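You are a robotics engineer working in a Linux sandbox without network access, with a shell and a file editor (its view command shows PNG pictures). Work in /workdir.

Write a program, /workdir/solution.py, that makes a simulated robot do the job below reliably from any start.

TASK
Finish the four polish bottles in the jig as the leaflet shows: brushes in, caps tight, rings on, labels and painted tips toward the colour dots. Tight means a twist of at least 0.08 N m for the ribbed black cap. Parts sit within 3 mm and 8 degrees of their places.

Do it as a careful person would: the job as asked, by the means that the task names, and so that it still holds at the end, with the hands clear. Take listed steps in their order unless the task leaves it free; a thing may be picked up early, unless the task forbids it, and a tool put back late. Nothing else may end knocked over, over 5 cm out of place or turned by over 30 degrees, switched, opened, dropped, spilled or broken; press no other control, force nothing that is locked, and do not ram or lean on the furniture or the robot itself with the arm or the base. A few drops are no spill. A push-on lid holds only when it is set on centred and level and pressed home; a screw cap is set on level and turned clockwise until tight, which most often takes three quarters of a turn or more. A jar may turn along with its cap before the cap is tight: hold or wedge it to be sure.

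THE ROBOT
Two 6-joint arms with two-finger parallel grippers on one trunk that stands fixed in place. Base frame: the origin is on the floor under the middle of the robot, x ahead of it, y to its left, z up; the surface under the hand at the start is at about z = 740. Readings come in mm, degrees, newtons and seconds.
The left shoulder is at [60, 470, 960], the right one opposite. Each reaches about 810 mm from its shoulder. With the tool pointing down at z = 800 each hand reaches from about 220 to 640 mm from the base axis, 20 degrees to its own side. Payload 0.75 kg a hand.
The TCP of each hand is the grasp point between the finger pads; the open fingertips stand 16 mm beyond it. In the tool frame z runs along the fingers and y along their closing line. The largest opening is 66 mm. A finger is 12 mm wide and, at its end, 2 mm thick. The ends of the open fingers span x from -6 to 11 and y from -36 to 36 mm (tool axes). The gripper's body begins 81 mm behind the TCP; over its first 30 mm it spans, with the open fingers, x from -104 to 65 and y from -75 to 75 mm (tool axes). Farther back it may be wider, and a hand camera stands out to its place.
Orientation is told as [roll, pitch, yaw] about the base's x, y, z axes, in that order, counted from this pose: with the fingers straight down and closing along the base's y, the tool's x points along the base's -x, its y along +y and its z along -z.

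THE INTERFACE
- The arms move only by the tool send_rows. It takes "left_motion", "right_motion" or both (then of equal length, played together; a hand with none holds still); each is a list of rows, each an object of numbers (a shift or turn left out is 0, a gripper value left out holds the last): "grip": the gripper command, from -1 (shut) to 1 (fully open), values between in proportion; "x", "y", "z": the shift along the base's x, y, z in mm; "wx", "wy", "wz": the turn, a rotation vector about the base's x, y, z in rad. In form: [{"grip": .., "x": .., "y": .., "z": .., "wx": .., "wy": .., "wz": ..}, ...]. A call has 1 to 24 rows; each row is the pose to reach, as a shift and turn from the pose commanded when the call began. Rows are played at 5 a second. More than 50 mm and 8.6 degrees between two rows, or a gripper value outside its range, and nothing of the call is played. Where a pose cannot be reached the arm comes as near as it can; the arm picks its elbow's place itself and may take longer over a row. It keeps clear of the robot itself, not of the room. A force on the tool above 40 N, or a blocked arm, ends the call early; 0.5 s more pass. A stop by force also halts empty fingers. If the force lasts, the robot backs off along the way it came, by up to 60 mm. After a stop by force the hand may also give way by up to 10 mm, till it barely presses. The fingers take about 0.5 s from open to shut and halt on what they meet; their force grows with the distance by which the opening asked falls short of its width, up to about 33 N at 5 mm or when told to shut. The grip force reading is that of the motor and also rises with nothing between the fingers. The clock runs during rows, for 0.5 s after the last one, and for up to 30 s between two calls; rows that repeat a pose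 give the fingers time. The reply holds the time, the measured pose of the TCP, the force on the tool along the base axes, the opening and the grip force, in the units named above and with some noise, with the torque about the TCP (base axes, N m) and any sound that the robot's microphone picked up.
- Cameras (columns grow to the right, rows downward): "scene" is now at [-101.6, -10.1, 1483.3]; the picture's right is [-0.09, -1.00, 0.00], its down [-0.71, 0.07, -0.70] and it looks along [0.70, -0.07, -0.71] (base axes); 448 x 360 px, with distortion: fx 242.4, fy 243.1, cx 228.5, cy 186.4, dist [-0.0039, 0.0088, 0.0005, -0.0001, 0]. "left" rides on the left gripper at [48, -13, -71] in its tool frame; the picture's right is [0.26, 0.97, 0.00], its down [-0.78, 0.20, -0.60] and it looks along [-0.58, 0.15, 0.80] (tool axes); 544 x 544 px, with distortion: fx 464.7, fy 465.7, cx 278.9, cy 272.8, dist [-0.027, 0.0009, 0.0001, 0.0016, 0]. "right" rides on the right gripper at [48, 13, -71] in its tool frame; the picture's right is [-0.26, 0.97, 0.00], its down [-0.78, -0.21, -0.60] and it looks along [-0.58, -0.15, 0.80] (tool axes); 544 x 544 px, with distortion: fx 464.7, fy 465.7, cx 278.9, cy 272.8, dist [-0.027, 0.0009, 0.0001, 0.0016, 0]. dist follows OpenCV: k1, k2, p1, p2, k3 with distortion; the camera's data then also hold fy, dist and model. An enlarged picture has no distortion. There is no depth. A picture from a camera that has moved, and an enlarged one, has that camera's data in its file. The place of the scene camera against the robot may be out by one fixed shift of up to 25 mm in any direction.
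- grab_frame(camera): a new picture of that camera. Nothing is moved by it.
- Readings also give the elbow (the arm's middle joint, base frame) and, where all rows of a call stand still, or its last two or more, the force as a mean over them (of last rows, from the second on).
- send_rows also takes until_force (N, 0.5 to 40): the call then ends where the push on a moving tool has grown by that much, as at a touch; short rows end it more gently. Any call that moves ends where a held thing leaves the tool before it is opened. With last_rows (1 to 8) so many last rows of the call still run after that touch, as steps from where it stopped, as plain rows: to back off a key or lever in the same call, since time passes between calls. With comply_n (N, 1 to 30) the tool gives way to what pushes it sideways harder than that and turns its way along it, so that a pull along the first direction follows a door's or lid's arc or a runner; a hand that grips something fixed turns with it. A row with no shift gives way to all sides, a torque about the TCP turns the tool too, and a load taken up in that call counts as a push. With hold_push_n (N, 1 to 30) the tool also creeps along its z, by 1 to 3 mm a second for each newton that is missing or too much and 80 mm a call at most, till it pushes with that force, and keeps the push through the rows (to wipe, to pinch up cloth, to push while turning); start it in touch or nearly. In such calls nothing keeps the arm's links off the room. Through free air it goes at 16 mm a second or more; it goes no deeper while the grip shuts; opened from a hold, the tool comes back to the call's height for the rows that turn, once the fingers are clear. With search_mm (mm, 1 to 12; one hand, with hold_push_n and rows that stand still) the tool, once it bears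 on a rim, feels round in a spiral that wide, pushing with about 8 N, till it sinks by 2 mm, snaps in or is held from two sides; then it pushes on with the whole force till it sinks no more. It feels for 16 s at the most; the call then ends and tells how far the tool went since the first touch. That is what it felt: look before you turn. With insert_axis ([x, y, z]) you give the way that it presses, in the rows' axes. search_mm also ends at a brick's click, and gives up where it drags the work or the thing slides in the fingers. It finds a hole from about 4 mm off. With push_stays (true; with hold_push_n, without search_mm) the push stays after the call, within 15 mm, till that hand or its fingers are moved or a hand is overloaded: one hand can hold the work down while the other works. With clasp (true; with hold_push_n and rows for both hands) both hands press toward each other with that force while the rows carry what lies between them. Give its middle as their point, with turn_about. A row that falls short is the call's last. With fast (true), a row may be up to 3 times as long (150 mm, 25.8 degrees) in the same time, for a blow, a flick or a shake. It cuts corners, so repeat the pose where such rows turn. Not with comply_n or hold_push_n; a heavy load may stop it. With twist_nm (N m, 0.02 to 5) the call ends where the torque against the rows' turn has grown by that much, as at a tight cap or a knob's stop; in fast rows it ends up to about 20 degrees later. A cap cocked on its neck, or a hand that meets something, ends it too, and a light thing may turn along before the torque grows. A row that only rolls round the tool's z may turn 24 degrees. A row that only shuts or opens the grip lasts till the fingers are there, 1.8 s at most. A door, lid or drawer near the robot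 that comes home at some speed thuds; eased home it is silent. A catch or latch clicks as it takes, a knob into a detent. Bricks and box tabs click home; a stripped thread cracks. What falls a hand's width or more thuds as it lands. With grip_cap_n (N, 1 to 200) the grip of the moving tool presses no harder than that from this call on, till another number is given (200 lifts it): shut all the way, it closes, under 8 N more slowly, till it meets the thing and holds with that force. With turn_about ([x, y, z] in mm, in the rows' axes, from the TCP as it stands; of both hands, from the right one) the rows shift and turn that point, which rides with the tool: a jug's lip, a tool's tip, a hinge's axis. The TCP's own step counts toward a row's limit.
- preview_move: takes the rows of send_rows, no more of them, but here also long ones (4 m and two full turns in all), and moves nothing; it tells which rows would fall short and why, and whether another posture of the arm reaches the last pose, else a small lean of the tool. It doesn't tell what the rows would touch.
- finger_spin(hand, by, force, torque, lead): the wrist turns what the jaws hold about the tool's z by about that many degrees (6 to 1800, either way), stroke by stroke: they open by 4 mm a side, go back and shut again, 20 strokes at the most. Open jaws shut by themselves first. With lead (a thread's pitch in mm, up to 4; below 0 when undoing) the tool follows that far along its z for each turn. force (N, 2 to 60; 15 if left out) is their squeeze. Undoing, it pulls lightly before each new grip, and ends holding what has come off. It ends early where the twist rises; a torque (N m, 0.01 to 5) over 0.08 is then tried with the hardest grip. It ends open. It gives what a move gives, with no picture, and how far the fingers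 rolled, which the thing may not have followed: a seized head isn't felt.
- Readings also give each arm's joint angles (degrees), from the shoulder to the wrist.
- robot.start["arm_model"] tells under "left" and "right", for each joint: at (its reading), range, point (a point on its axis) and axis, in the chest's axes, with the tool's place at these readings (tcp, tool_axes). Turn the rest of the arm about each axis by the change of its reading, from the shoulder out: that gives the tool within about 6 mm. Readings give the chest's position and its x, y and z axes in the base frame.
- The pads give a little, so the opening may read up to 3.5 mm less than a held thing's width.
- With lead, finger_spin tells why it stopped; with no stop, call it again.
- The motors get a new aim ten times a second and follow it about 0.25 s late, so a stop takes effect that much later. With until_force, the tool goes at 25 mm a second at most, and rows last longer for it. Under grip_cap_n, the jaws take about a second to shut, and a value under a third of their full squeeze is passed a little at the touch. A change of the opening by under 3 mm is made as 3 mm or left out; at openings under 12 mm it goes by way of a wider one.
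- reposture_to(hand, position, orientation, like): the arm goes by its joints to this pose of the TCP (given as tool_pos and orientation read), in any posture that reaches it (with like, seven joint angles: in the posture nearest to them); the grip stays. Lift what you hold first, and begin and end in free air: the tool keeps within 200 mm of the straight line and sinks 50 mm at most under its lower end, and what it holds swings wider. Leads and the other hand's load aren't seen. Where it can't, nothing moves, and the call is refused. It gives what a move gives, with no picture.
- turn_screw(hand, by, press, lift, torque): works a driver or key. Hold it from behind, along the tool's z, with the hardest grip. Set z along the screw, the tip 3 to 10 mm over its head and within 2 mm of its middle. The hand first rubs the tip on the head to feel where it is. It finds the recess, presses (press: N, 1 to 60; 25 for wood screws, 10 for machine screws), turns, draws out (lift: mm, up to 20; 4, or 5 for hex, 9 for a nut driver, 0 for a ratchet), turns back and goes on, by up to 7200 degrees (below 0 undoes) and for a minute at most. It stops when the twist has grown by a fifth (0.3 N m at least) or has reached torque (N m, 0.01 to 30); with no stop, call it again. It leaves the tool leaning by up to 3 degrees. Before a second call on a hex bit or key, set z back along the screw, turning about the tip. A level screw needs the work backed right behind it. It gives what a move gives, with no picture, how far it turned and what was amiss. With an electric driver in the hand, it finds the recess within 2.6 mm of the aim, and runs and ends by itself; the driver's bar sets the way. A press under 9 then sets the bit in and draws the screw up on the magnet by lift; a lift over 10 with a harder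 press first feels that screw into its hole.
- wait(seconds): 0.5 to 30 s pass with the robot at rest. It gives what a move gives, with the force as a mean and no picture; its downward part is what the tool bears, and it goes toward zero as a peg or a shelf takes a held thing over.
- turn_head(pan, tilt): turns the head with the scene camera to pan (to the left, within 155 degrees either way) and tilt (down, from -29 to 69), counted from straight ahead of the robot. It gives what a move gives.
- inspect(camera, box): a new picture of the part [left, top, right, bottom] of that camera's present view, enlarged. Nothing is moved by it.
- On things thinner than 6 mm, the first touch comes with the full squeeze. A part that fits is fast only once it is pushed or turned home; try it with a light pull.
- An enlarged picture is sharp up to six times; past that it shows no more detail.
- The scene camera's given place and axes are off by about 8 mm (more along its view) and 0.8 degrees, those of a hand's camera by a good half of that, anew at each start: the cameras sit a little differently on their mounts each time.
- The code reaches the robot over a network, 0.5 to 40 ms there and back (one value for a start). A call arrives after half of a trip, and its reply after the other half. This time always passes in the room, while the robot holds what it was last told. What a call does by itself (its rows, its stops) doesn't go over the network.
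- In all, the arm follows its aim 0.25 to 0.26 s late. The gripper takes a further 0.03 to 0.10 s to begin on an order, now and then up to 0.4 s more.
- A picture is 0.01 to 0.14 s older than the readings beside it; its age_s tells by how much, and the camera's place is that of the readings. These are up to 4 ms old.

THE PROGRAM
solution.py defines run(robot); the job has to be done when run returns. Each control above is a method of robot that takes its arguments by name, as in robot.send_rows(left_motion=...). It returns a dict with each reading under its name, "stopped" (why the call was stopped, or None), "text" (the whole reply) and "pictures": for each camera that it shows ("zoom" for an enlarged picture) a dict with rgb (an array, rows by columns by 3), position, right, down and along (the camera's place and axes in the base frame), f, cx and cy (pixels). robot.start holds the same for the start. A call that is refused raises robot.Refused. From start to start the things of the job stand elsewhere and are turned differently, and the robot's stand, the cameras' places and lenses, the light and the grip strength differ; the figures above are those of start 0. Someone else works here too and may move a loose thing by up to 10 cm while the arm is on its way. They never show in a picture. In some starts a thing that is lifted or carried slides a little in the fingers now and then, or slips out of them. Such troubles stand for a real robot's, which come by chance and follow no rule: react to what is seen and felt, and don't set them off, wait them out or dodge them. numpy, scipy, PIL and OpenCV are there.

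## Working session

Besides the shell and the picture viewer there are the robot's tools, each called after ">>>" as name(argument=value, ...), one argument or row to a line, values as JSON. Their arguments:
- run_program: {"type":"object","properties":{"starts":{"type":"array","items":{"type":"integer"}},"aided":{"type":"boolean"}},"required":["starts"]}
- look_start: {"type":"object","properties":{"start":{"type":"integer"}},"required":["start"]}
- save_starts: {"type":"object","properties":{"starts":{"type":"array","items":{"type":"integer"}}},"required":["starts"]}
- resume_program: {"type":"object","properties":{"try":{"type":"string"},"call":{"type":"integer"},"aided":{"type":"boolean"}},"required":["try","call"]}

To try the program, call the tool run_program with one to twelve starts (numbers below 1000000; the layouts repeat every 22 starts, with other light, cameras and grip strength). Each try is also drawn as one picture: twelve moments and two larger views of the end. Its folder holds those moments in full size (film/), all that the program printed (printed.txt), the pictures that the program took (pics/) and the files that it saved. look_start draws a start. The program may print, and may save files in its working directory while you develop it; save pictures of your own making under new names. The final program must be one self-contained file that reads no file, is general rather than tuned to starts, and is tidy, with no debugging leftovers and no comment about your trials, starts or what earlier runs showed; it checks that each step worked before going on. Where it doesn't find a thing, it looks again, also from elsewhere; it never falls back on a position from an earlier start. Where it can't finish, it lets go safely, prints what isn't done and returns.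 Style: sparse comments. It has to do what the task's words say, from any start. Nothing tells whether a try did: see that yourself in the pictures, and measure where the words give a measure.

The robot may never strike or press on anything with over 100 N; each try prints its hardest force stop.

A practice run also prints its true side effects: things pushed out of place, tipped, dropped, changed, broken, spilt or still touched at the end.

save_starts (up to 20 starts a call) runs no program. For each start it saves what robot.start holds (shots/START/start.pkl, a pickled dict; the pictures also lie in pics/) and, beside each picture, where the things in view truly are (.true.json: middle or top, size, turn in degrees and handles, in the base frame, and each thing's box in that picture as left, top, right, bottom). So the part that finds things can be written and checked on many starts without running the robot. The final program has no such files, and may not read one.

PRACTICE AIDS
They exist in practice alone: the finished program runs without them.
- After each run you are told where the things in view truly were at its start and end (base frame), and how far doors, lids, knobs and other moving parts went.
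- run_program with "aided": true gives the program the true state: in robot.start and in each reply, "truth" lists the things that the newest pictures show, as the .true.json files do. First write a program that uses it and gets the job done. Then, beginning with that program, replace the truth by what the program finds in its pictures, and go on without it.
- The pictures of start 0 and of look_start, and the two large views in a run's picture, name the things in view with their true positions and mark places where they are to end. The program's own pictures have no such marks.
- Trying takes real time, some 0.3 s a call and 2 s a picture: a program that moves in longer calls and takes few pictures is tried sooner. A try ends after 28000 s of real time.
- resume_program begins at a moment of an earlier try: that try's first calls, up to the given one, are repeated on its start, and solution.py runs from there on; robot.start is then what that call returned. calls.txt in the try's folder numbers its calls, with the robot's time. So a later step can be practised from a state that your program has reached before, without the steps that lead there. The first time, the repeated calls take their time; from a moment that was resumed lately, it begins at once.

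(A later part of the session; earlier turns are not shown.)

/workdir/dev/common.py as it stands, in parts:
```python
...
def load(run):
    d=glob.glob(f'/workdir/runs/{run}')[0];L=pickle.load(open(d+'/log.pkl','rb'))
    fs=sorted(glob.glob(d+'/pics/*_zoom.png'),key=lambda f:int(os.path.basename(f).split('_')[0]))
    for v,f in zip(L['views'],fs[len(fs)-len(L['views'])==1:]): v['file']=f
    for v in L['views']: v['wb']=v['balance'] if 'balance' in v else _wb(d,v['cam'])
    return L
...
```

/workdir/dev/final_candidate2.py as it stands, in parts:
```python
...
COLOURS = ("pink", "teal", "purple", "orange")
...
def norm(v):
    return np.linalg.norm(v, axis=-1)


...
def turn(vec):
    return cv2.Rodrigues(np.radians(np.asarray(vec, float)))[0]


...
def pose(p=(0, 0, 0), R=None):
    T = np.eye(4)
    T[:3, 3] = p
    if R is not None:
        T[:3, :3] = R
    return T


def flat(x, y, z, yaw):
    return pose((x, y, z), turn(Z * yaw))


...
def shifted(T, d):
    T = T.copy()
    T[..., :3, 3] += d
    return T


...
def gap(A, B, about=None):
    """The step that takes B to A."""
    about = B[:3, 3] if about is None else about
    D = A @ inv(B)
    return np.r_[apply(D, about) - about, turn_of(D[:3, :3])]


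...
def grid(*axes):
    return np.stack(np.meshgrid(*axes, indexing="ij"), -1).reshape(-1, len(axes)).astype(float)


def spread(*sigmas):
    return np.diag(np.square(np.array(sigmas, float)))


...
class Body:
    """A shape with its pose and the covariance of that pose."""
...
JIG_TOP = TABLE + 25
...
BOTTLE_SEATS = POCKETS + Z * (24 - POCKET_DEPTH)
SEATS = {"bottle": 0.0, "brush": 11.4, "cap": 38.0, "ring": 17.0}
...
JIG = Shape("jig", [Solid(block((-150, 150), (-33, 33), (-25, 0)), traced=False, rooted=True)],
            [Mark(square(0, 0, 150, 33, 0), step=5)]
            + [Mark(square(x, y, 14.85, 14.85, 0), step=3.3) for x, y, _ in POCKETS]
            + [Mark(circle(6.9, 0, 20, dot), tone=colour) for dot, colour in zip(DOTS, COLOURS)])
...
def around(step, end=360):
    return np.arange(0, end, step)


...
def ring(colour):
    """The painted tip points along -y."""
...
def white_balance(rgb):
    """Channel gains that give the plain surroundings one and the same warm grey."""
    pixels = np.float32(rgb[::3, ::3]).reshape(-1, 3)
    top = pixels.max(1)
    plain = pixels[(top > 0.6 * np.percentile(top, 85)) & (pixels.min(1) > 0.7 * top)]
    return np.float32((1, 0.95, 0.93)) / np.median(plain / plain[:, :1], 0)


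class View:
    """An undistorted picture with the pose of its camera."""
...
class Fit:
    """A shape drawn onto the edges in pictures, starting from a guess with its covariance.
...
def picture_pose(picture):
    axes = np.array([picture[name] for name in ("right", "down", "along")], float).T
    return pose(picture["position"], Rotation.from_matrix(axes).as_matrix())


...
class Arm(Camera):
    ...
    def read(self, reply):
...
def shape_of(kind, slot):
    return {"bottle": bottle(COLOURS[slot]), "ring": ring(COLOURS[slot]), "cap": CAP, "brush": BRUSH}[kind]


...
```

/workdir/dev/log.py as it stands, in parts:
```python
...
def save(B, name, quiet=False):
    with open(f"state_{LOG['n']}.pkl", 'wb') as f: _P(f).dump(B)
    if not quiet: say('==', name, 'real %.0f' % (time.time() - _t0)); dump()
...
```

>>> run_program(
  starts=[2023,2024,2025,2026,2027,2028,2029,2030,2031,2032],
)

```text
start 2023: the program ran to its end; ended at 2078 s after 1365 calls; force stops 0; side effects: none; picture: runs/054_start2023/film.png
truly, at the start (base frame, mm): capping jig middle [578.0, 59.0, 752.0], turned 82.0 degrees; square pink bottle middle [574.0, 284.0, 772.0], turned -4.0 degrees; pink swatch ring middle [542.0, 348.0, 753.0], turned -90.0 degrees; square teal bottle middle [477.0, 272.0, 772.0], turned -90.0 degrees; bottle brush middle [543.0, -209.0, 778.0], turned -90.0 degrees; teal swatch ring middle [692.0, 364.0, 753.0], turned 14.0 degrees; square purple bottle middle [633.0, 257.0, 772.0], turned 114.0 degrees; bottle brush middle [609.0, -209.0, 778.0], turned -90.0 degrees; purple swatch ring middle [476.0, 348.0, 753.0], turned -90.0 degrees; square orange bottle middle [525.0, 242.0, 772.0], turned -164.0 degrees; bottle brush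 middle [675.0, -209.0, 778.0], turned -90.0 degrees; orange swatch ring middle [643.0, 352.0, 753.0], turned -178.0 degrees; ribbed black cap middle [515.0, -338.0, 750.0], turned -46.0 degrees; ribbed black cap middle [419.0, -209.0, 750.0], turned -176.0 degrees; ribbed black cap middle [412.0, -263.0, 750.0], turned -156.0 degrees; ribbed black cap middle [551.0, -157.0, 750.0], turned 80.0 degrees
truly, at the end (base frame, mm): capping jig middle [362.0, 11.0, 752.0], turned 114.0 degrees; square pink bottle middle [403.0, -89.0, 773.0], turned 114.0 degrees; pink swatch ring middle [413.0, -86.0, 790.0], turned 114.0 degrees; square teal bottle middle [374.0, -22.0, 773.0], turned 114.0 degrees; teal swatch ring middle [384.0, -17.0, 790.0], turned 115.0 degrees; square purple bottle middle [345.0, 43.0, 773.0], turned 114.0 degrees; purple swatch ring middle [354.0, 47.0, 790.0], turned 115.0 degrees; square orange bottle middle [315.0, 109.0, 773.0], turned 114.0 degrees; orange swatch ring middle [326.0, 114.0, 790.0], turned 114.0 degrees; ribbed black cap middle [345.0, 43.0, 803.0], turned 137.0 degrees; ribbed black cap middle [374.0, -22.0, 803.0], turned 30.0 degrees; ribbed black cap middle [403.0, -89.0, 803.0], turned 60.0 degrees; ribbed black cap middle [315.0, 109.0, 803.0], turned -52.0 degrees; black powder jar middle [446.0, -490.0, 761.0], turned -90.0 degrees; purple powder jar middle [446.0, -555.0, 761.0], turned -90.0 degrees; yellow powder jar middle [511.0, -490.0, 761.0], turned -90.0 degrees
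All four bottles are finished.

start 2024: the program ran to its end; ended at 2130 s after 1404 calls; force stops 0; side effects: none; picture: runs/054_start2024/film.png
truly, at the start (base frame, mm): capping jig middle [527.0, 71.0, 752.0], turned -37.0 degrees; square pink bottle middle [625.0, 238.0, 772.0], turned 152.0 degrees; bottle brush middle [477.0, -209.0, 778.0], turned -90.0 degrees; pink swatch ring middle [542.0, 348.0, 753.0], turned -90.0 degrees; square teal bottle middle [477.0, 272.0, 772.0], turned -90.0 degrees; bottle brush middle [543.0, -209.0, 778.0], turned -90.0 degrees; teal swatch ring middle [713.0, 373.0, 753.0], turned -60.0 degrees; square purple bottle middle [702.0, 277.0, 772.0], turned 101.0 degrees; bottle brush middle [609.0, -209.0, 778.0], turned -90.0 degrees; purple swatch ring middle [476.0, 348.0, 753.0], turned -90.0 degrees; square orange bottle middle [623.0, 296.0, 772.0], turned 150.0 degrees; bottle brush middle [675.0, -209.0, 778.0], turned -90.0 degrees; orange swatch ring middle [538.0, 293.0, 753.0], turned -14.0 degrees; ribbed black cap middle [396.0, -312.0, 750.0], turned -11.0 degrees; ribbed black cap middle [530.0, -243.0, 758.0], turned 138.0 degrees; ribbed black cap middle [432.0, -276.0, 755.0], turned 119.0 degrees
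truly, at the end (base frame, mm): capping jig middle [320.0, 6.0, 752.0], turned -74.0 degrees; pink swatch ring middle [282.0, 109.0, 790.0], turned -75.0 degrees; square teal bottle middle [313.0, 42.0, 773.0], turned -72.0 degrees; teal swatch ring middle [303.0, 40.0, 790.0], turned -75.0 degrees; square purple bottle middle [333.0, -28.0, 773.0], turned -74.0 degrees; purple swatch ring middle [323.0, -32.0, 790.0], turned -74.0 degrees; square orange bottle middle [351.0, -97.0, 773.0], turned -73.0 degrees; orange swatch ring middle [341.0, -101.0, 790.0], turned -74.0 degrees; ribbed black cap middle [293.0, 112.0, 803.0], turned 167.0 degrees; ribbed black cap middle [333.0, -28.0, 803.0], turned -108.0 degrees; ribbed black cap middle [313.0, 42.0, 803.0], turned -70.0 degrees; ribbed black cap middle [351.0, -97.0, 803.0], turned -58.0 degrees; black powder jar middle [446.0, -490.0, 761.0], turned -90.0 degrees; purple powder jar middle [446.0, -555.0, 761.0], turned -90.0 degrees; yellow powder jar middle [511.0, -490.0, 761.0], turned -90.0 degrees; beige powder jar middle [511.0, -555.0, 761.0], turned -90.0 degrees
All four bottles are finished.

start 2025: the program ran to its end; ended at 2109 s after 1367 calls; force stops 0; side effects: none; picture: runs/054_start2025/film.png
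truly, at the start (base frame, mm): capping jig middle [538.0, 131.0, 752.0], turned 13.0 degrees; square pink bottle middle [609.0, 272.0, 772.0], turned -90.0 degrees; pink swatch ring middle [542.0, 348.0, 753.0], turned -90.0 degrees; square teal bottle middle [477.0, 272.0, 772.0], turned -90.0 degrees; bottle brush middle [543.0, -209.0, 778.0], turned -90.0 degrees; teal swatch ring middle [686.0, 370.0, 753.0], turned 0.0 degrees; square purple bottle middle [669.0, 243.0, 772.0], turned -24.0 degrees; bottle brush middle [609.0, -209.0, 778.0], turned -90.0 degrees; purple swatch ring middle [476.0, 348.0, 753.0], turned -90.0 degrees; square orange bottle middle [543.0, 272.0, 772.0], turned -90.0 degrees; bottle brush middle [675.0, -209.0, 778.0], turned -90.0 degrees; orange swatch ring middle [608.0, 348.0, 753.0], turned -90.0 degrees; ribbed black cap middle [496.0, -156.0, 754.0], turned 46.0 degrees; ribbed black cap middle [427.0, -161.0, 750.0], turned 153.0 degrees; ribbed black cap middle [498.0, -295.0, 758.0], turned 150.0 degrees; bottle board middle [576.0, 310.0, 744.0], turned -90.0 degrees
truly, at the end (base frame, mm): capping jig middle [361.0, -23.0, 752.0], turned 64.0 degrees; square pink bottle middle [311.0, -118.0, 773.0], turned 64.0 degrees; pink swatch ring middle [321.0, -121.0, 790.0], turned 65.0 degrees; square teal bottle middle [343.0, -55.0, 773.0], turned 64.0 degrees; teal swatch ring middle [353.0, -59.0, 790.0], turned 63.0 degrees; square purple bottle middle [374.0, 12.0, 773.0], turned 64.0 degrees; purple swatch ring middle [384.0, 7.0, 790.0], turned 64.0 degrees; square orange bottle middle [406.0, 76.0, 773.0], turned 64.0 degrees; orange swatch ring middle [415.0, 72.0, 790.0], turned 64.0 degrees; ribbed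 black cap middle [406.0, 76.0, 803.0], turned -176.0 degrees; ribbed black cap middle [374.0, 12.0, 803.0], turned 12.0 degrees; ribbed black cap middle [311.0, -118.0, 803.0], turned -178.0 degrees; ribbed black cap middle [343.0, -55.0, 803.0], turned -41.0 degrees; black powder jar middle [446.0, -490.0, 761.0], turned -90.0 degrees; purple powder jar middle [446.0, -555.0, 761.0], turned -90.0 degrees; yellow powder jar middle [511.0, -490.0, 761.0], turned -90.0 degrees
All four bottles are finished.

start 2026: the program ran to its end; ended at 2033 s after 1302 calls; force stops 0; side effects: none; picture: runs/054_start2026/film.png
truly, at the start (base frame, mm): capping jig middle [552.0, -5.0, 752.0], turned 156.0 degrees; square pink bottle middle [614.0, 304.0, 772.0], turned -18.0 degrees; pink swatch ring middle [673.0, 313.0, 753.0], turned 88.0 degrees; square teal bottle middle [477.0, 272.0, 772.0], turned -90.0 degrees; bottle brush middle [538.0, -197.0, 778.0], turned -90.0 degrees; teal swatch ring middle [708.0, 381.0, 754.0], turned -9.0 degrees; square purple bottle middle [557.0, 323.0, 772.0], turned -68.0 degrees; bottle brush middle [604.0, -196.0, 778.0], turned -90.0 degrees; purple swatch ring middle [620.0, 365.0, 753.0], turned -82.0 degrees; square orange bottle middle [552.0, 241.0, 772.0], turned 4.0 degrees; bottle brush middle [670.0, -196.0, 778.0], turned -90.0 degrees; orange swatch ring middle [538.0, 385.0, 754.0], turned -14.0 degrees; ribbed black cap middle [491.0, -252.0, 758.0], turned 108.0 degrees; ribbed black cap middle [539.0, -269.0, 766.0], turned -90.0 degrees; ribbed black cap middle [493.0, -395.0, 750.0], turned -85.0 degrees; ribbed black cap middle [416.0, -369.0, 750.0], turned -111.0 degrees
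truly, at the end (base frame, mm): capping jig middle [326.0, 8.0, 752.0], turned 98.0 degrees; square pink bottle middle [337.0, -99.0, 773.0], turned 98.0 degrees; pink swatch ring middle [348.0, -96.0, 790.0], turned 98.0 degrees; square teal bottle middle [327.0, -27.0, 773.0], turned 98.0 degrees; teal swatch ring middle [339.0, -27.0, 790.0], turned 97.0 degrees; square purple bottle middle [317.0, 44.0, 773.0], turned 97.0 degrees; purple swatch ring middle [328.0, 46.0, 790.0], turned 97.0 degrees; square orange bottle middle [308.0, 115.0, 773.0], turned 98.0 degrees; orange swatch ring middle [320.0, 116.0, 790.0], turned 97.0 degrees; ribbed black cap middle [317.0, 44.0, 803.0], turned -20.0 degrees; ribbed black cap middle [308.0, 115.0, 803.0], turned -125.0 degrees; ribbed black cap middle [327.0, -27.0, 803.0], turned 126.0 degrees; ribbed black cap middle [337.0, -99.0, 803.0], turned -101.0 degrees; black powder jar middle [446.0, -490.0, 761.0], turned -90.0 degrees; purple powder jar middle [446.0, -555.0, 761.0], turned -90.0 degrees; yellow powder jar middle [511.0, -490.0, 761.0], turned -90.0 degrees
All four bottles are finished.

start 2027: the program ran to its end; ended at 2102 s after 1353 calls; force stops 0; side effects: none; picture: runs/054_start2027/film.png
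truly, at the start (base frame, mm): capping jig middle [566.0, 30.0, 752.0], turned -90.0 degrees; square pink bottle middle [526.0, 223.0, 769.0], turned -46.0 degrees; pink swatch ring middle [551.0, 301.0, 753.0], turned -105.0 degrees; square teal bottle middle [476.0, 293.0, 772.0], turned 149.0 degrees; bottle brush middle [543.0, -209.0, 778.0], turned -90.0 degrees; teal swatch ring middle [674.0, 348.0, 753.0], turned -90.0 degrees; square purple bottle middle [630.0, 297.0, 772.0], turned -136.0 degrees; bottle brush middle [609.0, -209.0, 778.0], turned -90.0 degrees; purple swatch ring middle [477.0, 364.0, 753.0], turned -95.0 degrees; square orange bottle middle [647.0, 203.0, 754.0], turned -142.0 degrees; bottle brush middle [675.0, -209.0, 778.0], turned -90.0 degrees; orange swatch ring middle [575.0, 401.0, 747.0], turned -176.0 degrees; ribbed black cap middle [544.0, -291.0, 758.0], turned -129.0 degrees; ribbed black cap middle [398.0, -200.0, 750.0], turned -2.0 degrees; ribbed black cap middle [483.0, -264.0, 758.0], turned 65.0 degrees; ribbed black cap middle [675.0, -281.0, 766.0], turned -90.0 degrees
truly, at the end (base frame, mm): capping jig middle [364.0, 6.0, 752.0], turned -74.0 degrees; square pink bottle middle [338.0, 111.0, 773.0], turned -74.0 degrees; pink swatch ring middle [329.0, 107.0, 790.0], turned -74.0 degrees; square teal bottle middle [358.0, 42.0, 773.0], turned -74.0 degrees; teal swatch ring middle [347.0, 40.0, 790.0], turned -74.0 degrees; square purple bottle middle [377.0, -27.0, 773.0], turned -74.0 degrees; purple swatch ring middle [367.0, -30.0, 790.0], turned -74.0 degrees; square orange bottle middle [397.0, -96.0, 773.0], turned -74.0 degrees; orange swatch ring middle [386.0, -100.0, 790.0], turned -75.0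 degrees; ribbed black cap middle [377.0, -27.0, 803.0], turned -61.0 degrees; ribbed black cap middle [338.0, 111.0, 803.0], turned 131.0 degrees; ribbed black cap middle [358.0, 42.0, 803.0], turned -44.0 degrees; ribbed black cap middle [397.0, -96.0, 803.0], turned 106.0 degrees; black powder jar middle [446.0, -490.0, 761.0], turned -90.0 degrees; purple powder jar middle [446.0, -555.0, 761.0], turned -90.0 degrees; yellow powder jar middle [511.0, -490.0, 761.0], turned -90.0 degrees
All four bottles are finished.

start 2028: the program ran to its end; ended at 1922 s after 1259 calls; force stops 0; side effects: none; picture: runs/054_start2028/film.png
truly, at the start (base frame, mm): capping jig middle [544.0, -64.0, 752.0], turned -171.0 degrees; square pink bottle middle [485.0, 290.0, 772.0], turned -171.0 degrees; pink swatch ring middle [487.0, 232.0, 753.0], turned -11.0 degrees; square teal bottle middle [577.0, 420.0, 754.0], turned -106.0 degrees; bottle brush middle [543.0, -209.0, 778.0], turned -90.0 degrees; teal swatch ring middle [593.0, 311.0, 753.0], turned 27.0 degrees; square purple bottle middle [529.0, 308.0, 772.0], turned -92.0 degrees; bottle brush middle [609.0, -209.0, 778.0], turned -90.0 degrees; purple swatch ring middle [476.0, 348.0, 753.0], turned -90.0 degrees; square orange bottle middle [624.0, 221.0, 768.0], turned 142.0 degrees; bottle brush middle [675.0, -209.0, 778.0], turned -90.0 degrees; orange swatch ring middle [690.0, 278.0, 753.0], turned -25.0 degrees; ribbed black cap middle [495.0, -252.0, 758.0], turned 85.0 degrees; ribbed black cap middle [398.0, -271.0, 750.0], turned -23.0 degrees; ribbed black cap middle [555.0, -324.0, 755.0], turned -59.0 degrees; ribbed black cap middle [675.0, -281.0, 766.0],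 turned -90.0 degrees
truly, at the end (base frame, mm): capping jig middle [349.0, -37.0, 752.0], turned -123.0 degrees; square pink bottle middle [410.0, 52.0, 773.0], turned -123.0 degrees; pink swatch ring middle [402.0, 58.0, 790.0], turned -123.0 degrees; square teal bottle middle [371.0, -8.0, 773.0], turned -123.0 degrees; teal swatch ring middle [362.0, -2.0, 790.0], turned -122.0 degrees; square purple bottle middle [333.0, -69.0, 773.0], turned -123.0 degrees; purple swatch ring middle [325.0, -64.0, 790.0], turned -123.0 degrees; square orange bottle middle [293.0, -130.0, 773.0], turned -123.0 degrees; orange swatch ring middle [285.0, -124.0, 790.0], turned -123.0 degrees; ribbed black cap middle [333.0, -69.0, 803.0], turned -33.0 degrees; ribbed black cap middle [371.0, -8.0, 803.0], turned 74.0 degrees; ribbed black cap middle [410.0, 52.0, 803.0], turned -174.0 degrees; ribbed black cap middle [293.0, -130.0, 803.0], turned 120.0 degrees; black powder jar middle [446.0, -490.0, 761.0], turned -90.0 degrees; purple powder jar middle [446.0, -555.0, 761.0], turned -90.0 degrees; yellow powder jar middle [511.0, -490.0, 761.0], turned -90.0 degrees
All four bottles are finished.

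start 2029: the program ran to its end; ended at 2229 s after 1420 calls; force stops 0; side effects: none; picture: runs/054_start2029/film.png
truly, at the start (base frame, mm): capping jig middle [530.0, 61.0, 752.0], turned 42.0 degrees; square pink bottle middle [493.0, 342.0, 772.0], turned 163.0 degrees; bottle brush middle [477.0, -209.0, 778.0], turned -90.0 degrees; pink swatch ring middle [585.0, 376.0, 753.0], turned -38.0 degrees; square teal bottle middle [514.0, 421.0, 754.0], turned -81.0 degrees; bottle brush middle [543.0, -209.0, 778.0], turned -90.0 degrees; teal swatch ring middle [680.0, 329.0, 753.0], turned 56.0 degrees; square purple bottle middle [485.0, 261.0, 772.0], turned -42.0 degrees; bottle brush middle [609.0, -209.0, 778.0], turned -90.0 degrees; purple swatch ring middle [641.0, 402.0, 747.0], turned -176.0 degrees; square orange bottle middle [553.0, 294.0, 772.0], turned 67.0 degrees; bottle brush middle [675.0, -209.0, 778.0], turned -90.0 degrees; orange swatch ring middle [556.0, 223.0, 749.0], turned -62.0 degrees; ribbed black cap middle [444.0, -129.0, 750.0], turned -49.0 degrees; ribbed black cap middle [518.0, -258.0, 758.0], turned 133.0 degrees; ribbed black cap middle [498.0, -304.0, 758.0], turned 132.0 degrees
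truly, at the end (base frame, mm): capping jig middle [360.0, -43.0, 752.0], turned 54.0 degrees; square pink bottle middle [294.0, -129.0, 773.0], turned 54.0 degrees; pink swatch ring middle [303.0, -136.0, 790.0], turned 53.0 degrees; square teal bottle middle [336.0, -70.0, 773.0], turned 54.0 degrees; teal swatch ring middle [344.0, -76.0, 790.0], turned 54.0 degrees; square purple bottle middle [379.0, -13.0, 773.0], turned 54.0 degrees; purple swatch ring middle [387.0, -20.0, 790.0], turned 53.0 degrees; square orange bottle middle [422.0, 46.0, 773.0], turned 54.0 degrees; orange swatch ring middle [430.0, 40.0, 790.0], turned 54.0 degrees; ribbed black cap middle [379.0, -13.0, 803.0], turned 174.0 degrees; ribbed black cap middle [336.0, -70.0, 803.0], turned -42.0 degrees; ribbed black cap middle [294.0, -129.0, 803.0], turned 81.0 degrees; ribbed black cap middle [422.0, 46.0, 803.0], turned -49.0 degrees; black powder jar middle [446.0, -490.0, 761.0], turned -90.0 degrees; purple powder jar middle [446.0, -555.0, 761.0], turned -90.0 degrees; yellow powder jar middle [511.0, -490.0, 761.0], turned -90.0 degrees
All four bottles are finished.

start 2030: the program ran to its end; ended at 2169 s after 1409 calls; force stops 0; side effects: none; picture: runs/054_start2030/film.png
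truly, at the start (base frame, mm): capping jig middle [566.0, -39.0, 752.0], turned -6.0 degrees; square pink bottle middle [645.0, 267.0, 772.0], turned 3.0 degrees; bottle brush middle [477.0, -209.0, 778.0], turned -90.0 degrees; pink swatch ring middle [542.0, 348.0, 753.0], turned -90.0 degrees; square teal bottle middle [466.0, 195.0, 754.0], turned -99.0 degrees; bottle brush middle [543.0, -209.0, 778.0], turned -90.0 degrees; teal swatch ring middle [635.0, 395.0, 749.0], turned 108.0 degrees; square purple bottle middle [705.0, 300.0, 772.0], turned 171.0 degrees; bottle brush middle [609.0, -209.0, 778.0], turned -90.0 degrees; purple swatch ring middle [476.0, 348.0, 753.0], turned -90.0 degrees; square orange bottle middle [707.0, 353.0, 772.0], turned 112.0 degrees; bottle brush middle [675.0, -209.0, 778.0], turned -90.0 degrees; orange swatch ring middle [554.0, 289.0, 753.0], turned 142.0 degrees; ribbed black cap middle [532.0, -367.0, 750.0], turned 108.0 degrees; ribbed black cap middle [531.0, -170.0, 757.0], turned 83.0 degrees; ribbed black cap middle [448.0, -244.0, 758.0], turned -89.0 degrees
truly, at the end (base frame, mm): capping jig middle [351.0, -21.0, 752.0], turned 66.0 degrees; square pink bottle middle [304.0, -117.0, 773.0], turned 66.0 degrees; pink swatch ring middle [313.0, -122.0, 790.0], turned 65.0 degrees; square teal bottle middle [334.0, -53.0, 773.0], turned 64.0 degrees; teal swatch ring middle [344.0, -57.0, 790.0], turned 65.0 degrees; square purple bottle middle [364.0, 14.0, 773.0], turned 66.0 degrees; purple swatch ring middle [374.0, 9.0, 790.0], turned 65.0 degrees; square orange bottle middle [393.0, 80.0, 773.0], turned 66.0 degrees; orange swatch ring middle [403.0, 75.0, 790.0], turned 65.0 degrees; ribbed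 black cap middle [334.0, -53.0, 803.0], turned -130.0 degrees; ribbed black cap middle [393.0, 80.0, 803.0], turned 176.0 degrees; ribbed black cap middle [304.0, -117.0, 803.0], turned -25.0 degrees; ribbed black cap middle [364.0, 14.0, 803.0], turned -40.0 degrees; black powder jar middle [446.0, -490.0, 761.0], turned -90.0 degrees; purple powder jar middle [446.0, -555.0, 761.0], turned -90.0 degrees; yellow powder jar middle [511.0, -490.0, 761.0], turned -90.0 degrees
All four bottles are finished.

start 2031: the program ran to its end; ended at 2140 s after 1362 calls; force stops 0; side effects: none; picture: runs/054_start2031/film.png
truly, at the start (base frame, mm): capping jig middle [548.0, -37.0, 752.0], turned 168.0 degrees; square pink bottle middle [620.0, 267.0, 772.0], turned -88.0 degrees; pink swatch ring middle [628.0, 226.0, 751.0], turned 89.0 degrees; square teal bottle middle [488.0, 263.0, 772.0], turned -88.0 degrees; bottle brush middle [543.0, -209.0, 778.0], turned -90.0 degrees; teal swatch ring middle [704.0, 275.0, 753.0], turned 8.0 degrees; square purple bottle middle [562.0, 312.0, 772.0], turned 131.0 degrees; bottle brush middle [609.0, -209.0, 778.0], turned -90.0 degrees; purple swatch ring middle [494.0, 390.0, 747.0], turned -137.0 degrees; square orange bottle middle [554.0, 265.0, 772.0], turned -88.0 degrees; bottle brush middle [675.0, -209.0, 778.0], turned -90.0 degrees; orange swatch ring middle [580.0, 392.0, 748.0], turned 134.0 degrees; ribbed black cap middle [505.0, -294.0, 758.0], turned 21.0 degrees; ribbed black cap middle [563.0, -359.0, 750.0], turned 92.0 degrees; ribbed black cap middle [444.0, -286.0, 758.0], turned 4.0 degrees; ribbed black cap middle [526.0, -166.0, 755.0], turned 55.0 degrees
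truly, at the end (base frame, mm): capping jig middle [350.0, 18.0, 752.0], turned 112.0 degrees; square pink bottle middle [387.0, -83.0, 773.0], turned 112.0 degrees; pink swatch ring middle [398.0, -78.0, 790.0], turned 112.0 degrees; square teal bottle middle [360.0, -16.0, 773.0], turned 112.0 degrees; teal swatch ring middle [370.0, -13.0, 790.0], turned 112.0 degrees; square purple bottle middle [333.0, 51.0, 773.0], turned 112.0 degrees; purple swatch ring middle [343.0, 55.0, 790.0], turned 113.0 degrees; square orange bottle middle [306.0, 117.0, 773.0], turned 112.0 degrees; orange swatch ring middle [316.0, 122.0, 790.0], turned 112.0 degrees; ribbed black cap middle [360.0, -16.0, 803.0], turned -60.0 degrees; ribbed black cap middle [333.0, 51.0, 803.0], turned 126.0 degrees; ribbed black cap middle [306.0, 117.0, 803.0], turned -114.0 degrees; ribbed black cap middle [387.0, -83.0, 803.0], turned -98.0 degrees; black powder jar middle [446.0, -490.0, 761.0], turned -90.0 degrees; purple powder jar middle [446.0, -555.0, 761.0], turned -90.0 degrees; yellow powder jar middle [511.0, -490.0, 761.0], turned -90.0 degrees
All four bottles are finished.

start 2032: the program ran to its end; ended at 2652 s after 1781 calls; force stops 0; side effects: none; picture: runs/054_start2032/film.png
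truly, at the start (base frame, mm): capping jig middle [553.0, 94.0, 752.0], turned -6.0 degrees; square pink bottle middle [606.0, 270.0, 772.0], turned -88.0 degrees; pink swatch ring middle [536.0, 343.0, 753.0], turned -88.0 degrees; square teal bottle middle [474.0, 265.0, 772.0], turned -88.0 degrees; bottle brush middle [543.0, -209.0, 778.0], turned -90.0 degrees; teal swatch ring middle [649.0, 369.0, 753.0], turned 86.0 degrees; square purple bottle middle [713.0, 203.0, 754.0], turned 27.0 degrees; bottle brush middle [609.0, -209.0, 778.0], turned -90.0 degrees; purple swatch ring middle [470.0, 341.0, 753.0], turned -88.0 degrees; square orange bottle middle [527.0, 252.0, 772.0], turned 153.0 degrees; bottle brush middle [675.0, -209.0, 778.0], turned -90.0 degrees; orange swatch ring middle [602.0, 314.0, 753.0], turned -78.0 degrees; ribbed black cap middle [546.0, -245.0, 758.0], turned 117.0 degrees; ribbed black cap middle [419.0, -273.0, 750.0], turned -175.0 degrees; ribbed black cap middle [543.0, -305.0, 758.0], turned 148.0 degrees; ribbed black cap middle [461.0, -360.0, 750.0], turned 52.0 degrees
truly, at the end (base frame, mm): capping jig middle [367.0, 14.0, 752.0], turned -70.0 degrees; square pink bottle middle [332.0, 117.0, 773.0], turned -67.0 degrees; pink swatch ring middle [322.0, 114.0, 790.0], turned -69.0 degrees; square teal bottle middle [357.0, 49.0, 773.0], turned -69.0 degrees; teal swatch ring middle [348.0, 45.0, 816.0], turned -69.0 degrees; square purple bottle middle [383.0, -18.0, 773.0], turned -70.0 degrees; purple swatch ring middle [373.0, -21.0, 790.0], turned -69.0 degrees; square orange bottle middle [407.0, -86.0, 773.0], turned -70.0 degrees; orange swatch ring middle [396.0, -90.0, 790.0], turned -68.0 degrees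; ribbed black cap middle [407.0, -86.0, 803.0], turned -163.0 degrees; ribbed black cap middle [332.0, 117.0, 803.0], turned -157.0 degrees; ribbed black cap middle [383.0, -18.0, 803.0], turned -70.0 degrees; ribbed black cap middle [357.0, 49.0, 803.0], turned -159.0 degrees; black powder jar middle [446.0, -490.0, 761.0], turned -90.0 degrees; purple powder jar middle [446.0, -555.0, 761.0], turned -90.0 degrees; yellow powder jar middle [511.0, -490.0, 761.0], turned -90.0 degrees
Not done (the ring is not where it was seen): ring of the teal place.
```

```bash
cd /workdir && python3 - <<'E'
from PIL import Image, ImageDraw
import glob, json, os
fs=sorted(glob.glob('runs/054_start2032/pics/*_zoom.png'), key=lambda f:int(os.path.basename(f).split('_')[0]))
ns=[int(os.path.basename(f).split('_')[0]) for f in fs]
print(len(fs)); print(' '.join(f"{n}{'s' if json.load(open(f[:-4]+'.json'))['position'][2]>1300 else ''}" for n,f in zip(ns,fs) if n>1200))
sel=[(n,f) for n,f in zip(ns,fs) if n>1230 and json.load(open(f[:-4]+'.json'))['position'][2]<1300][:39]
out=Image.new('RGB',(8*225,5*225)); d=ImageDraw.Draw(out)
for i,(n,f) in enumerate(sel):
    out.paste(Image.open(f).resize((225,225)),((i%8)*225,(i//8)*225)); d.text(((i%8)*225+2,(i//8)*225+2),str(n),fill='yellow')
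f=glob.glob('runs/054_start2024/film/11_*.png')[0]
out.paste(Image.open(f).crop((240,170,390,320)).resize((225,225),Image.LANCZOS),(7*225,4*225)); d.text((7*225+2,4*225+2),'2024 end',fill='yellow')
out.save('m1.png')
E
```

```text
387
1268 1271 1274 1277 1280s 1281s 1283 1285 1287s 1288s 1290 1292 1294 1305 1337 1339 1342 1344s 1345s 1346s 1347s 1348s 1349s 1350s 1351s 1352s 1353s 1354s 1355s 1357 1359 1361 1363s 1364s 1366 1369 1371 1373s 1374s 1375s 1376s 1377s 1378s 1379s 1381 1383 1385s 1386s 1389 1391 1393 1396s 1397s 1398s 1399s 1400s 1401s 1402s 1403s 1404s 1405s 1406s 1407s 1409 1411s 1412s 1414 1416 1420 1428 1448 1452 1454 1457 1468 1492 1494s 1495s 1498 1508 1532 1534s 1535s 1537 1552 1555s 1556s 1558 1571 1573s 1574s 1575s 1576s 1577s 1578s 1579s 1580s 1581s 1582s 1585 1587 1591s 1592s 1594 1607 1609s 1610s 1611s 1612s 1613s 1614s 1615s 1616s 1617s 1618s 1619s 1620s 1622 1624 1627 1629 1631s 1632s 1633s 1634s 1635s 1636s 1637s 1638s 1639s 1640s 1641s 1642s 1643s 1644s 1646 1648 1651 1653 1656 1659 1661 1664s 1665s 1666s 1667s 1668s 1669s 1670s 1671s 1672s 1673s 1674s 1675s 1676s 1677s 1679 1681 1683 1686 1689 1692 1695 1698 1700 1703s 1704s 1705s 1706s 1707s 1708s 1709s 1710s 1711s 1712s 1713s 1714s 1715s 1716s 1718 1720 1722 1724 1726 1728 1732s 1733s 1734s 1735s 1736s 1737s 1738s 1739s 1740s 1741s 1742s 1743s 1744s 1745s 1747 1749 1752 1754 1757s 1758s 1759s 1760s 1761s 1762s 1763s 1764s 1765s 1766s 1767s 1768s 1769s 1770s 1772 1774 1776 1778 1780 1783s 1784s 1785s 1786s 1787s 1788s 1789s 1790s 1791s 1792s 1793s 1794s 1795s 1796s 1798 1801 1803 1805 1807 1809 1813 1816 1819s 1820s 1821s 1822s 1823s 1824s 1825s 1826s 1827s 1828s 1829s 1830s 1831s 1832s 1834 1836 1838 1840 1844 1846 1849 1852s 1853s
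```

View /workdir/m1.png

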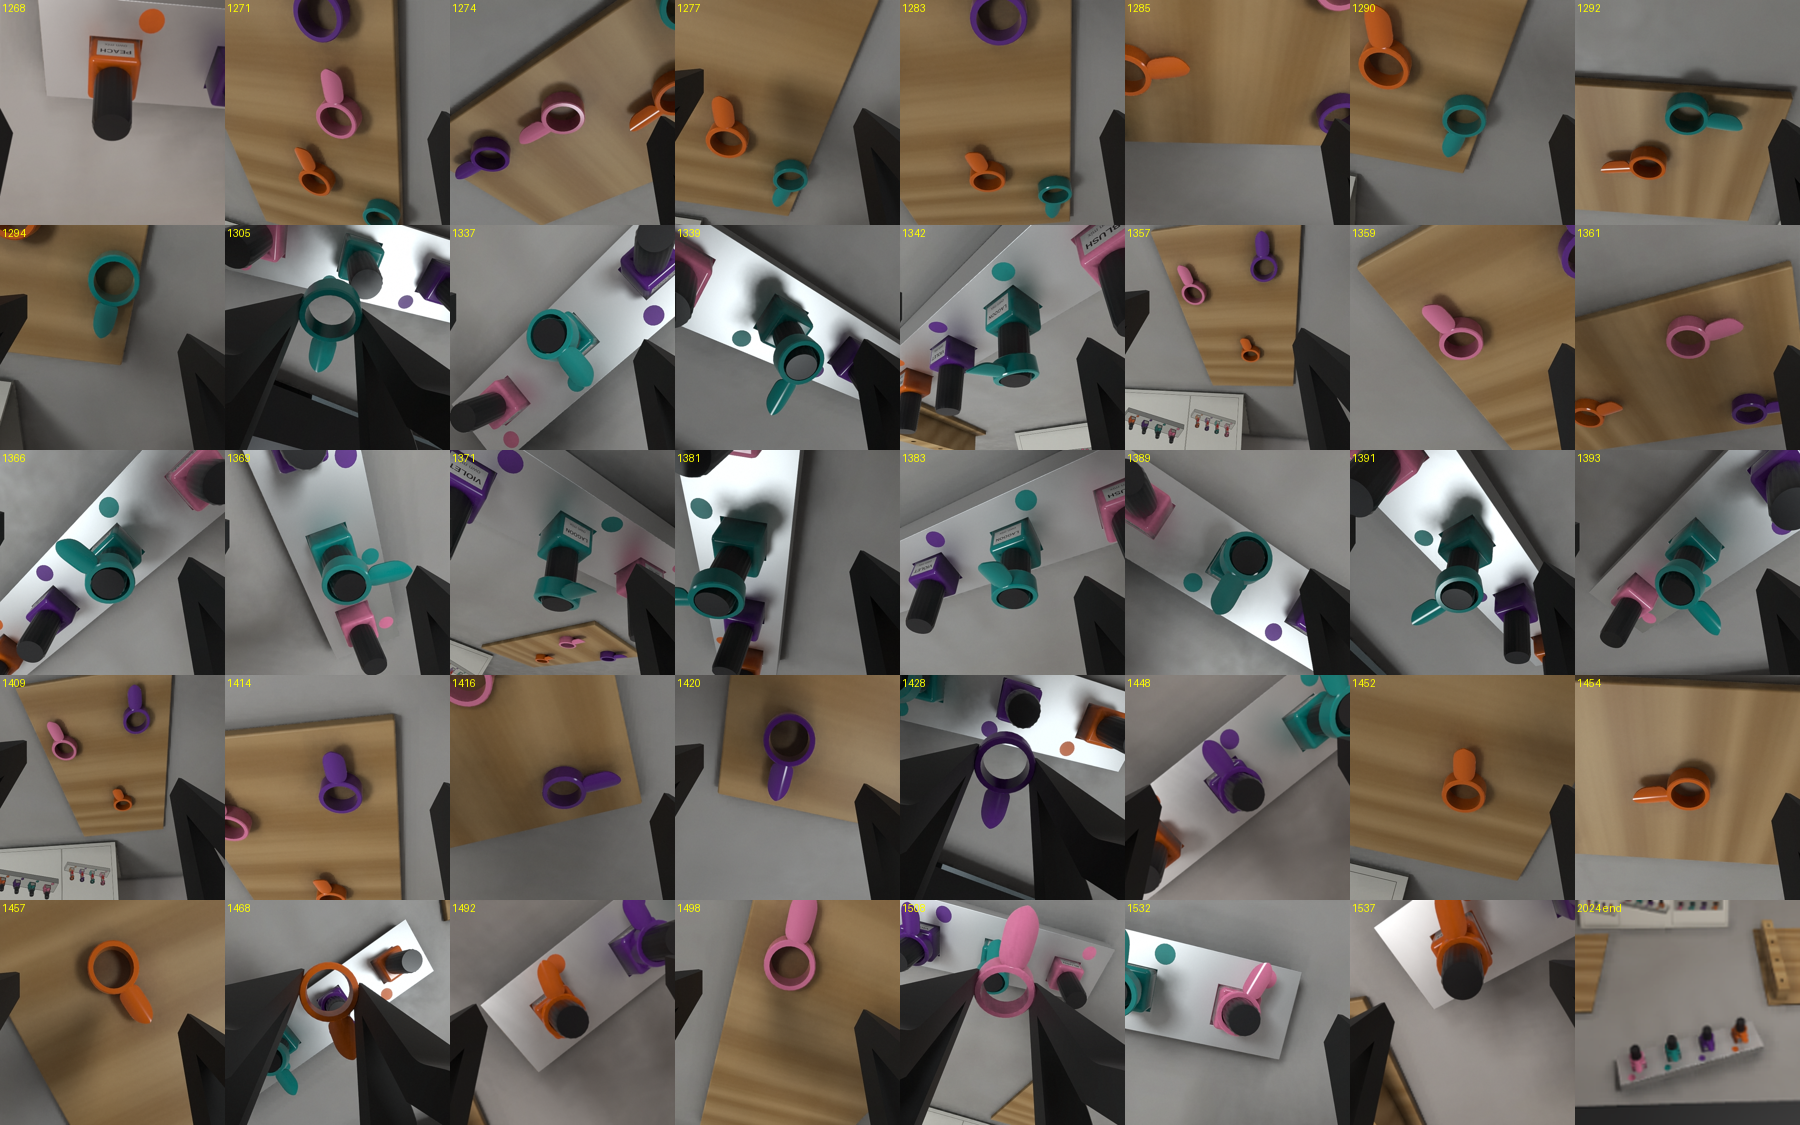

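```bash
cd /workdir && cat build.py; ls dev/*.py src | tr '\n' ' '; echo; grep -n "resum\|def run\|state_" -r dev/log.py dev/trace.py 2>/dev/null | head; sed -n '/^class Fit/,/^def /p' src/20_vision.py; sed -n '/^def levelled/,/^def /p' src/*.py
```

```text
import sys,glob,os
src=''.join(open(f).read() for f in sorted(glob.glob('/workdir/src/[0-9]*.py')))
if sys.argv[1:]: src=src.replace('        self.poses = [moved(self.T, slip) for slip in slips]\n','        self.poses = [moved(self.T, slip) for slip in slips]\n        self.points, self.source, self.good = points, source, good\n')
for extra in sys.argv[1:]: src+='\n\n'+open('/workdir/dev/'+extra+'.py').read()
open('/workdir/solution.py','w').write(src)
compile(src,'solution.py','exec');print(len(src.splitlines()),'lines')
dev/a1.py dev/a2.py dev/a3.py dev/a4.py dev/a5.py dev/a6.py dev/a7.py dev/a8.py dev/askew.py dev/b1.py dev/b2.py dev/b3.py dev/c1.py dev/c2.py dev/c3.py dev/c4.py dev/c5.py dev/capstat.py dev/collect.py dev/common.py dev/d1.py dev/d2.py dev/d3.py dev/e1.py dev/e2.py dev/e3.py dev/e4.py dev/ed.py dev/f1.py dev/farmap.py dev/final_candidate.py dev/final_candidate2.py dev/fing.py dev/jumps.py dev/kin.py dev/log.py dev/mc.py dev/mc0.py dev/mv.py dev/ok.py dev/plot.py dev/pulls.py dev/ringyaw.py dev/ringyaw2.py dev/ringyaw3.py dev/sheet.py dev/t1.py dev/t2.py dev/t3.py dev/trace.py dev/track.py dev/tw.py dev/vis0.py dev/x0.py  src: 00_base.py 10_shapes.py 20_vision.py 25_find.py 30_arm.py 40_space.py 45_grasps.py 50_bench.py 60_job.py 
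dev/log.py:52:    with open(f"state_{LOG['n']}.pkl", 'wb') as f: _P(f).dump(B)
dev/log.py:56:    """Resumes from the checkpoint named in dev/resume.txt if the robot's clock has run."""
dev/log.py:58:    run, n = open('/workdir/dev/resume.txt').read().split()
dev/log.py:59:    u = _U(open(f'/workdir/runs/{run}/state_{n}.pkl', 'rb')); u.robot = robot; B = u.load(); LOG['n'] = int(n)
dev/trace.py:14:traced(Bench, 'find_jig', lambda s, a, k, r: brief(s.jig.T) + f' remote {remoteness(state_of(s.jig.T)):.0f} {truth("capping")}')
dev/trace.py:65:def run(robot):
class Fit:
    """A shape drawn onto the edges in pictures, starting from a guess with its covariance.

    The pose is the one that the first picture shows; each other camera may be off a little.
    """

    def __init__(self, views, shape, guess, cov, others=(), reach=4.0, start=None):
        self.shape, self.T, self.cov = shape, guess if start is None else start, cov
        self.score, self.count = 0.0, 0
        prior = np.linalg.inv(block_diag(cov, *[spread(*[view.slop] * 3, 0.3, 0.3, 0.3) for view in views[1:]]))
        slips = np.zeros((len(views), 6))
        for stage in np.geomspace(reach, 0.6, int(2.5 + 2 * np.log(reach / 0.6))):
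            traces = [self.trace(view, moved(self.T, slip), stage, others) for view, slip in zip(views, slips)]
            counts = [len(trace[0]) for trace in traces]
            if counts[0] < 10:
                return
            points, motion, offset, clear = (np.concatenate(column) for column in zip(*traces))
            source = np.repeat(np.arange(len(views)), counts)
            J = np.hstack([motion] + [motion * (source == i)[:, None] for i in range(1, len(views))])
            drift = np.r_[gap(self.T, guess, self.T[:3, 3]), slips[1:].ravel()]
            step = np.zeros(len(prior))
            for width in (0.4, 0.25, 0.15, 0.15):
                weight = 11 * clear / (1 + ((offset - J @ step) / width) ** 2)
                info = (J.T * weight) @ J
                step = np.linalg.solve(info + prior, (J.T * weight) @ offset - prior @ drift)
            self.T = moved(self.T, step[:6])
            slips[1:] += step[6:].reshape(-1, 6)
        good = clear / (1 + ((offset - J @ step) / 0.5) ** 4)
        self.scores = [good[source == i].sum() / max(count, 1) for i, count in enumerate(counts)]
        self.score, self.count = good.sum() / (len(points) + 2), counts[0]
        self.info, self.cov = info[:6, :6], np.linalg.inv(info + prior)[:6, :6]
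        self.poses = [moved(self.T, slip) for slip in slips]

    @property
    def evidence(self):
        return (self.score - 0.4) * self.count

    def trace(self, view, T, reach, others):
        """Edge points, how they move and how far off they are, in units of the search radius."""
        points, normals, tones = outline(view, self.shape, T, view.screens + list(others))
        if not len(points):
            return points, np.zeros((0, 6)), np.zeros(0), np.zeros(0)
        radius = max(2.0, reach * view.scale(T[:3, 3]))
        offset, clear = find_edges(view, view.project(points), normals, tones, radius)
        return points, pixel_motion(view, points, normals, T[:3, 3]) / radius, offset / radius, clear
def levelled(shape, T, within=10):
    """The pose made exactly upright or lying if it nearly is, else None."""
    R = T[:3, :3]
    axes = {"bottle": (X, -X, Y, -Y, Z), "ring": (Z, -Z), "cap": (Z, -Z, unit(R[2] * (1, 1, 0)))}.get(shape.name, ())
    for axis in axes:
        tilt = angle(R @ axis, Z)
        if tilt < within and norm(axis) > 0:
            return pose(T[:3, 3], turn(unit(np.cross(R @ axis, Z)) * tilt) @ R)
    return None


def grounded(shape, T, eye, floor):
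```

```bash
cd /workdir && sed -n 45,75p dev/log.py; sed -n 60,90p dev/trace.py; cat > dev/hung.py <<'E'
exec(open('/workdir/dev/common.py').read())
d='/workdir/runs/054_start2032/pics/'
wb={c:white_balance(cv2.imread(d+f'000_{c}.png')[...,::-1]) for c in('left','right')}
JT=flat(367,14,JIG_TOP,-70)
def see(n):
    j=json.load(open(d+f'{n}_zoom.json')); T=picture_pose(j)
    return View(cv2.imread(d+f'{n}_zoom.png')[...,::-1]*wb['left'],j['f'],(j['cx'],j['cy']),T,[],1.5)
ims=[]
for n,slot in ((1337,1),(1339,1),(1342,1),(1389,1),(1391,1),(1393,1),(1448,2),(1492,3),(1532,0),(1537,3)):
    v=see(n); cov=spread(15,15,8,3,3,4)
    stack=lambda T:[Body(shape_of(k,s),T@pose(BOTTLE_SEATS[s]+Z*(SEATS[k]-8*(k=='cap')))) for k in('bottle','cap') for s in range(4)]
    jf=max((Fit([v],JIG,JT,cov,stack(JT),r,shifted(JT,(x,y,z))) for r in(8,) for x,y,z in grid((-15,0,15),(-15,0,15),(-10,0,10))),key=lambda f:f.evidence if f.count else -1)
    goal=jf.T@pose(BOTTLE_SEATS[slot]+Z*17); others=stack(jf.T)+[Body(JIG,jf.T)]; sh=ring(COLOURS[slot]); c=spread(1,1,3,3,3,12)
    t=time.time(); row=[]
    for h in (0,9,18,27):
        f=max((Fit([v],sh,goal@pose(Z*h,turn(Z*s)),c,others,3) for s in around(12)),key=lambda f:f.evidence)
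        row.append(f'h{h}: {f.score:.2f} n{f.count} ev{f.evidence:.0f} z{gap(f.T,goal)[2]:.1f} t{norm(gap(f.T,goal)[3:5]):.0f} y{gap(f.T,goal)[5]:.0f}')
    print(n,f'jig {jf.score:.2f}',' | '.join(row),f'{time.time()-t:.1f}s')
E
python3 dev/hung.py
```

```text
        if isinstance(o, (type, Shape)):
            for k, v in globals().items():
                if v is o and k[0] != '_' and (isinstance(o, Shape) or o.__module__ == Body.__module__): return k
        if isinstance(o, View): return 'none'
class _U(pickle.Unpickler):
    def persistent_load(s, k): return s.robot if k == 'robot' else None if k == 'none' else globals()[k]
def save(B, name, quiet=False):
    with open(f"state_{LOG['n']}.pkl", 'wb') as f: _P(f).dump(B)
    if not quiet: say('==', name, 'real %.0f' % (time.time() - _t0)); dump()
def dump(): pickle.dump(LOG, open('log.pkl', 'wb'))
def restore(robot):
    """Resumes from the checkpoint named in dev/resume.txt if the robot's clock has run."""
    if robot.start['t'] < 1: return None
    run, n = open('/workdir/dev/resume.txt').read().split()
    u = _U(open(f'/workdir/runs/{run}/state_{n}.pkl', 'rb')); u.robot = robot; B = u.load(); LOG['n'] = int(n)
    for arm in B.arms: arm.read(robot.start)
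    return B
    if not r: say('TROUBLE', action.__name__, [x for x in a if isinstance(x, (str, int))], self.trouble)
    save(self, f'{action.__name__} {[x for x in a if isinstance(x, (str, int))]}', quiet=r and action.__name__ == 'advance' and not self.finished(*a))
    return r
Job.attempt = attempt
_Job, _run = Job, run
def run(robot):
    global Job
    robot = Proxy(robot); B = restore(robot)
    if B:
        for p in B.parts: p.views = []
        B.prepare = lambda: None
        _init = _Job.__init__
        _Job.__init__ = lambda self, robot: self.__dict__.update({k: v for k, v in B.__dict__.items() if k != 'prepare'})
        _Job.prepare = lambda self: None
    _run(robot); say('END real %.0f cpu %.0f' % (time.time() - _t0, time.process_time())); dump()
1337 jig 0.85 h0: 0.43 n27 ev1 z-0.4 t1 y-10 | h9: 0.35 n34 ev-2 z9.3 t2 y-4 | h18: 0.79 n57 ev22 z22.4 t9 y0 | h27: 0.82 n57 ev24 z23.1 t10 y0 0.9s
1339 jig 0.77 h0: 0.00 n0 ev-0 z0.0 t1 y-132 | h9: 0.12 n15 ev-4 z10.4 t1 y-119 | h18: 0.78 n81 ev31 z23.7 t13 y1 | h27: 0.81 n80 ev33 z24.1 t13 y1 0.9s
1342 jig 0.93 h0: 0.02 n13 ev-5 z0.8 t6 y144 | h9: 0.05 n25 ev-9 z7.6 t1 y-24 | h18: 0.19 n38 ev-8 z21.1 t4 y-40 | h27: 0.78 n56 ev21 z23.4 t10 y3 0.9s
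1389 jig 0.82 h0: 0.40 n30 ev-0 z0.3 t1 y6 | h9: 0.40 n45 ev0 z13.7 t2 y3 | h18: 0.88 n59 ev28 z22.9 t8 y1 | h27: 0.87 n59 ev28 z23.2 t7 y1 0.9s
1391 jig 0.67 h0: 0.00 n0 ev-0 z0.2 t1 y59 | h9: 0.18 n23 ev-5 z7.6 t3 y59 | h18: 0.66 n83 ev21 z23.9 t11 y2 | h27: 0.79 n84 ev33 z24.6 t12 y1 0.9s
1393 jig 0.88 h0: 0.00 n0 ev-0 z0.0 t2 y120 | h9: 0.24 n19 ev-3 z11.6 t2 y117 | h18: 0.72 n81 ev26 z24.5 t11 y-1 | h27: 0.73 n80 ev27 z25.3 t10 y-2 0.9s
1448 jig 0.77 h0: 0.89 n32 ev16 z-0.9 t1 y0 | h9: 0.82 n30 ev12 z2.8 t2 y-0 | h18: 0.40 n42 ev-0 z14.2 t3 y-1 | h27: 0.21 n56 ev-11 z21.4 t2 y0 0.9s
1492 jig 0.74 h0: 0.66 n27 ev7 z-1.1 t0 y-15 | h9: 0.45 n30 ev2 z8.2 t2 y-13 | h18: 0.22 n58 ev-10 z17.2 t2 y-14 | h27: 0.17 n63 ev-14 z24.6 t0 y-13 0.9s
1532 jig 0.85 h0: 0.65 n31 ev8 z0.8 t0 y-18 | h9: 0.57 n34 ev6 z7.0 t1 y-17 | h18: 0.44 n38 ev1 z14.9 t0 y-16 | h27: 0.25 n61 ev-9 z25.4 t1 y-11 0.9s
1537 jig 0.90 h0: 0.81 n13 ev5 z-0.5 t2 y-15 | h9: 0.61 n16 ev3 z7.1 t1 y-15 | h18: 0.36 n21 ev-1 z16.9 t1 y-17 | h27: 0.09 n47 ev-15 z27.2 t1 y-22 0.9s
```

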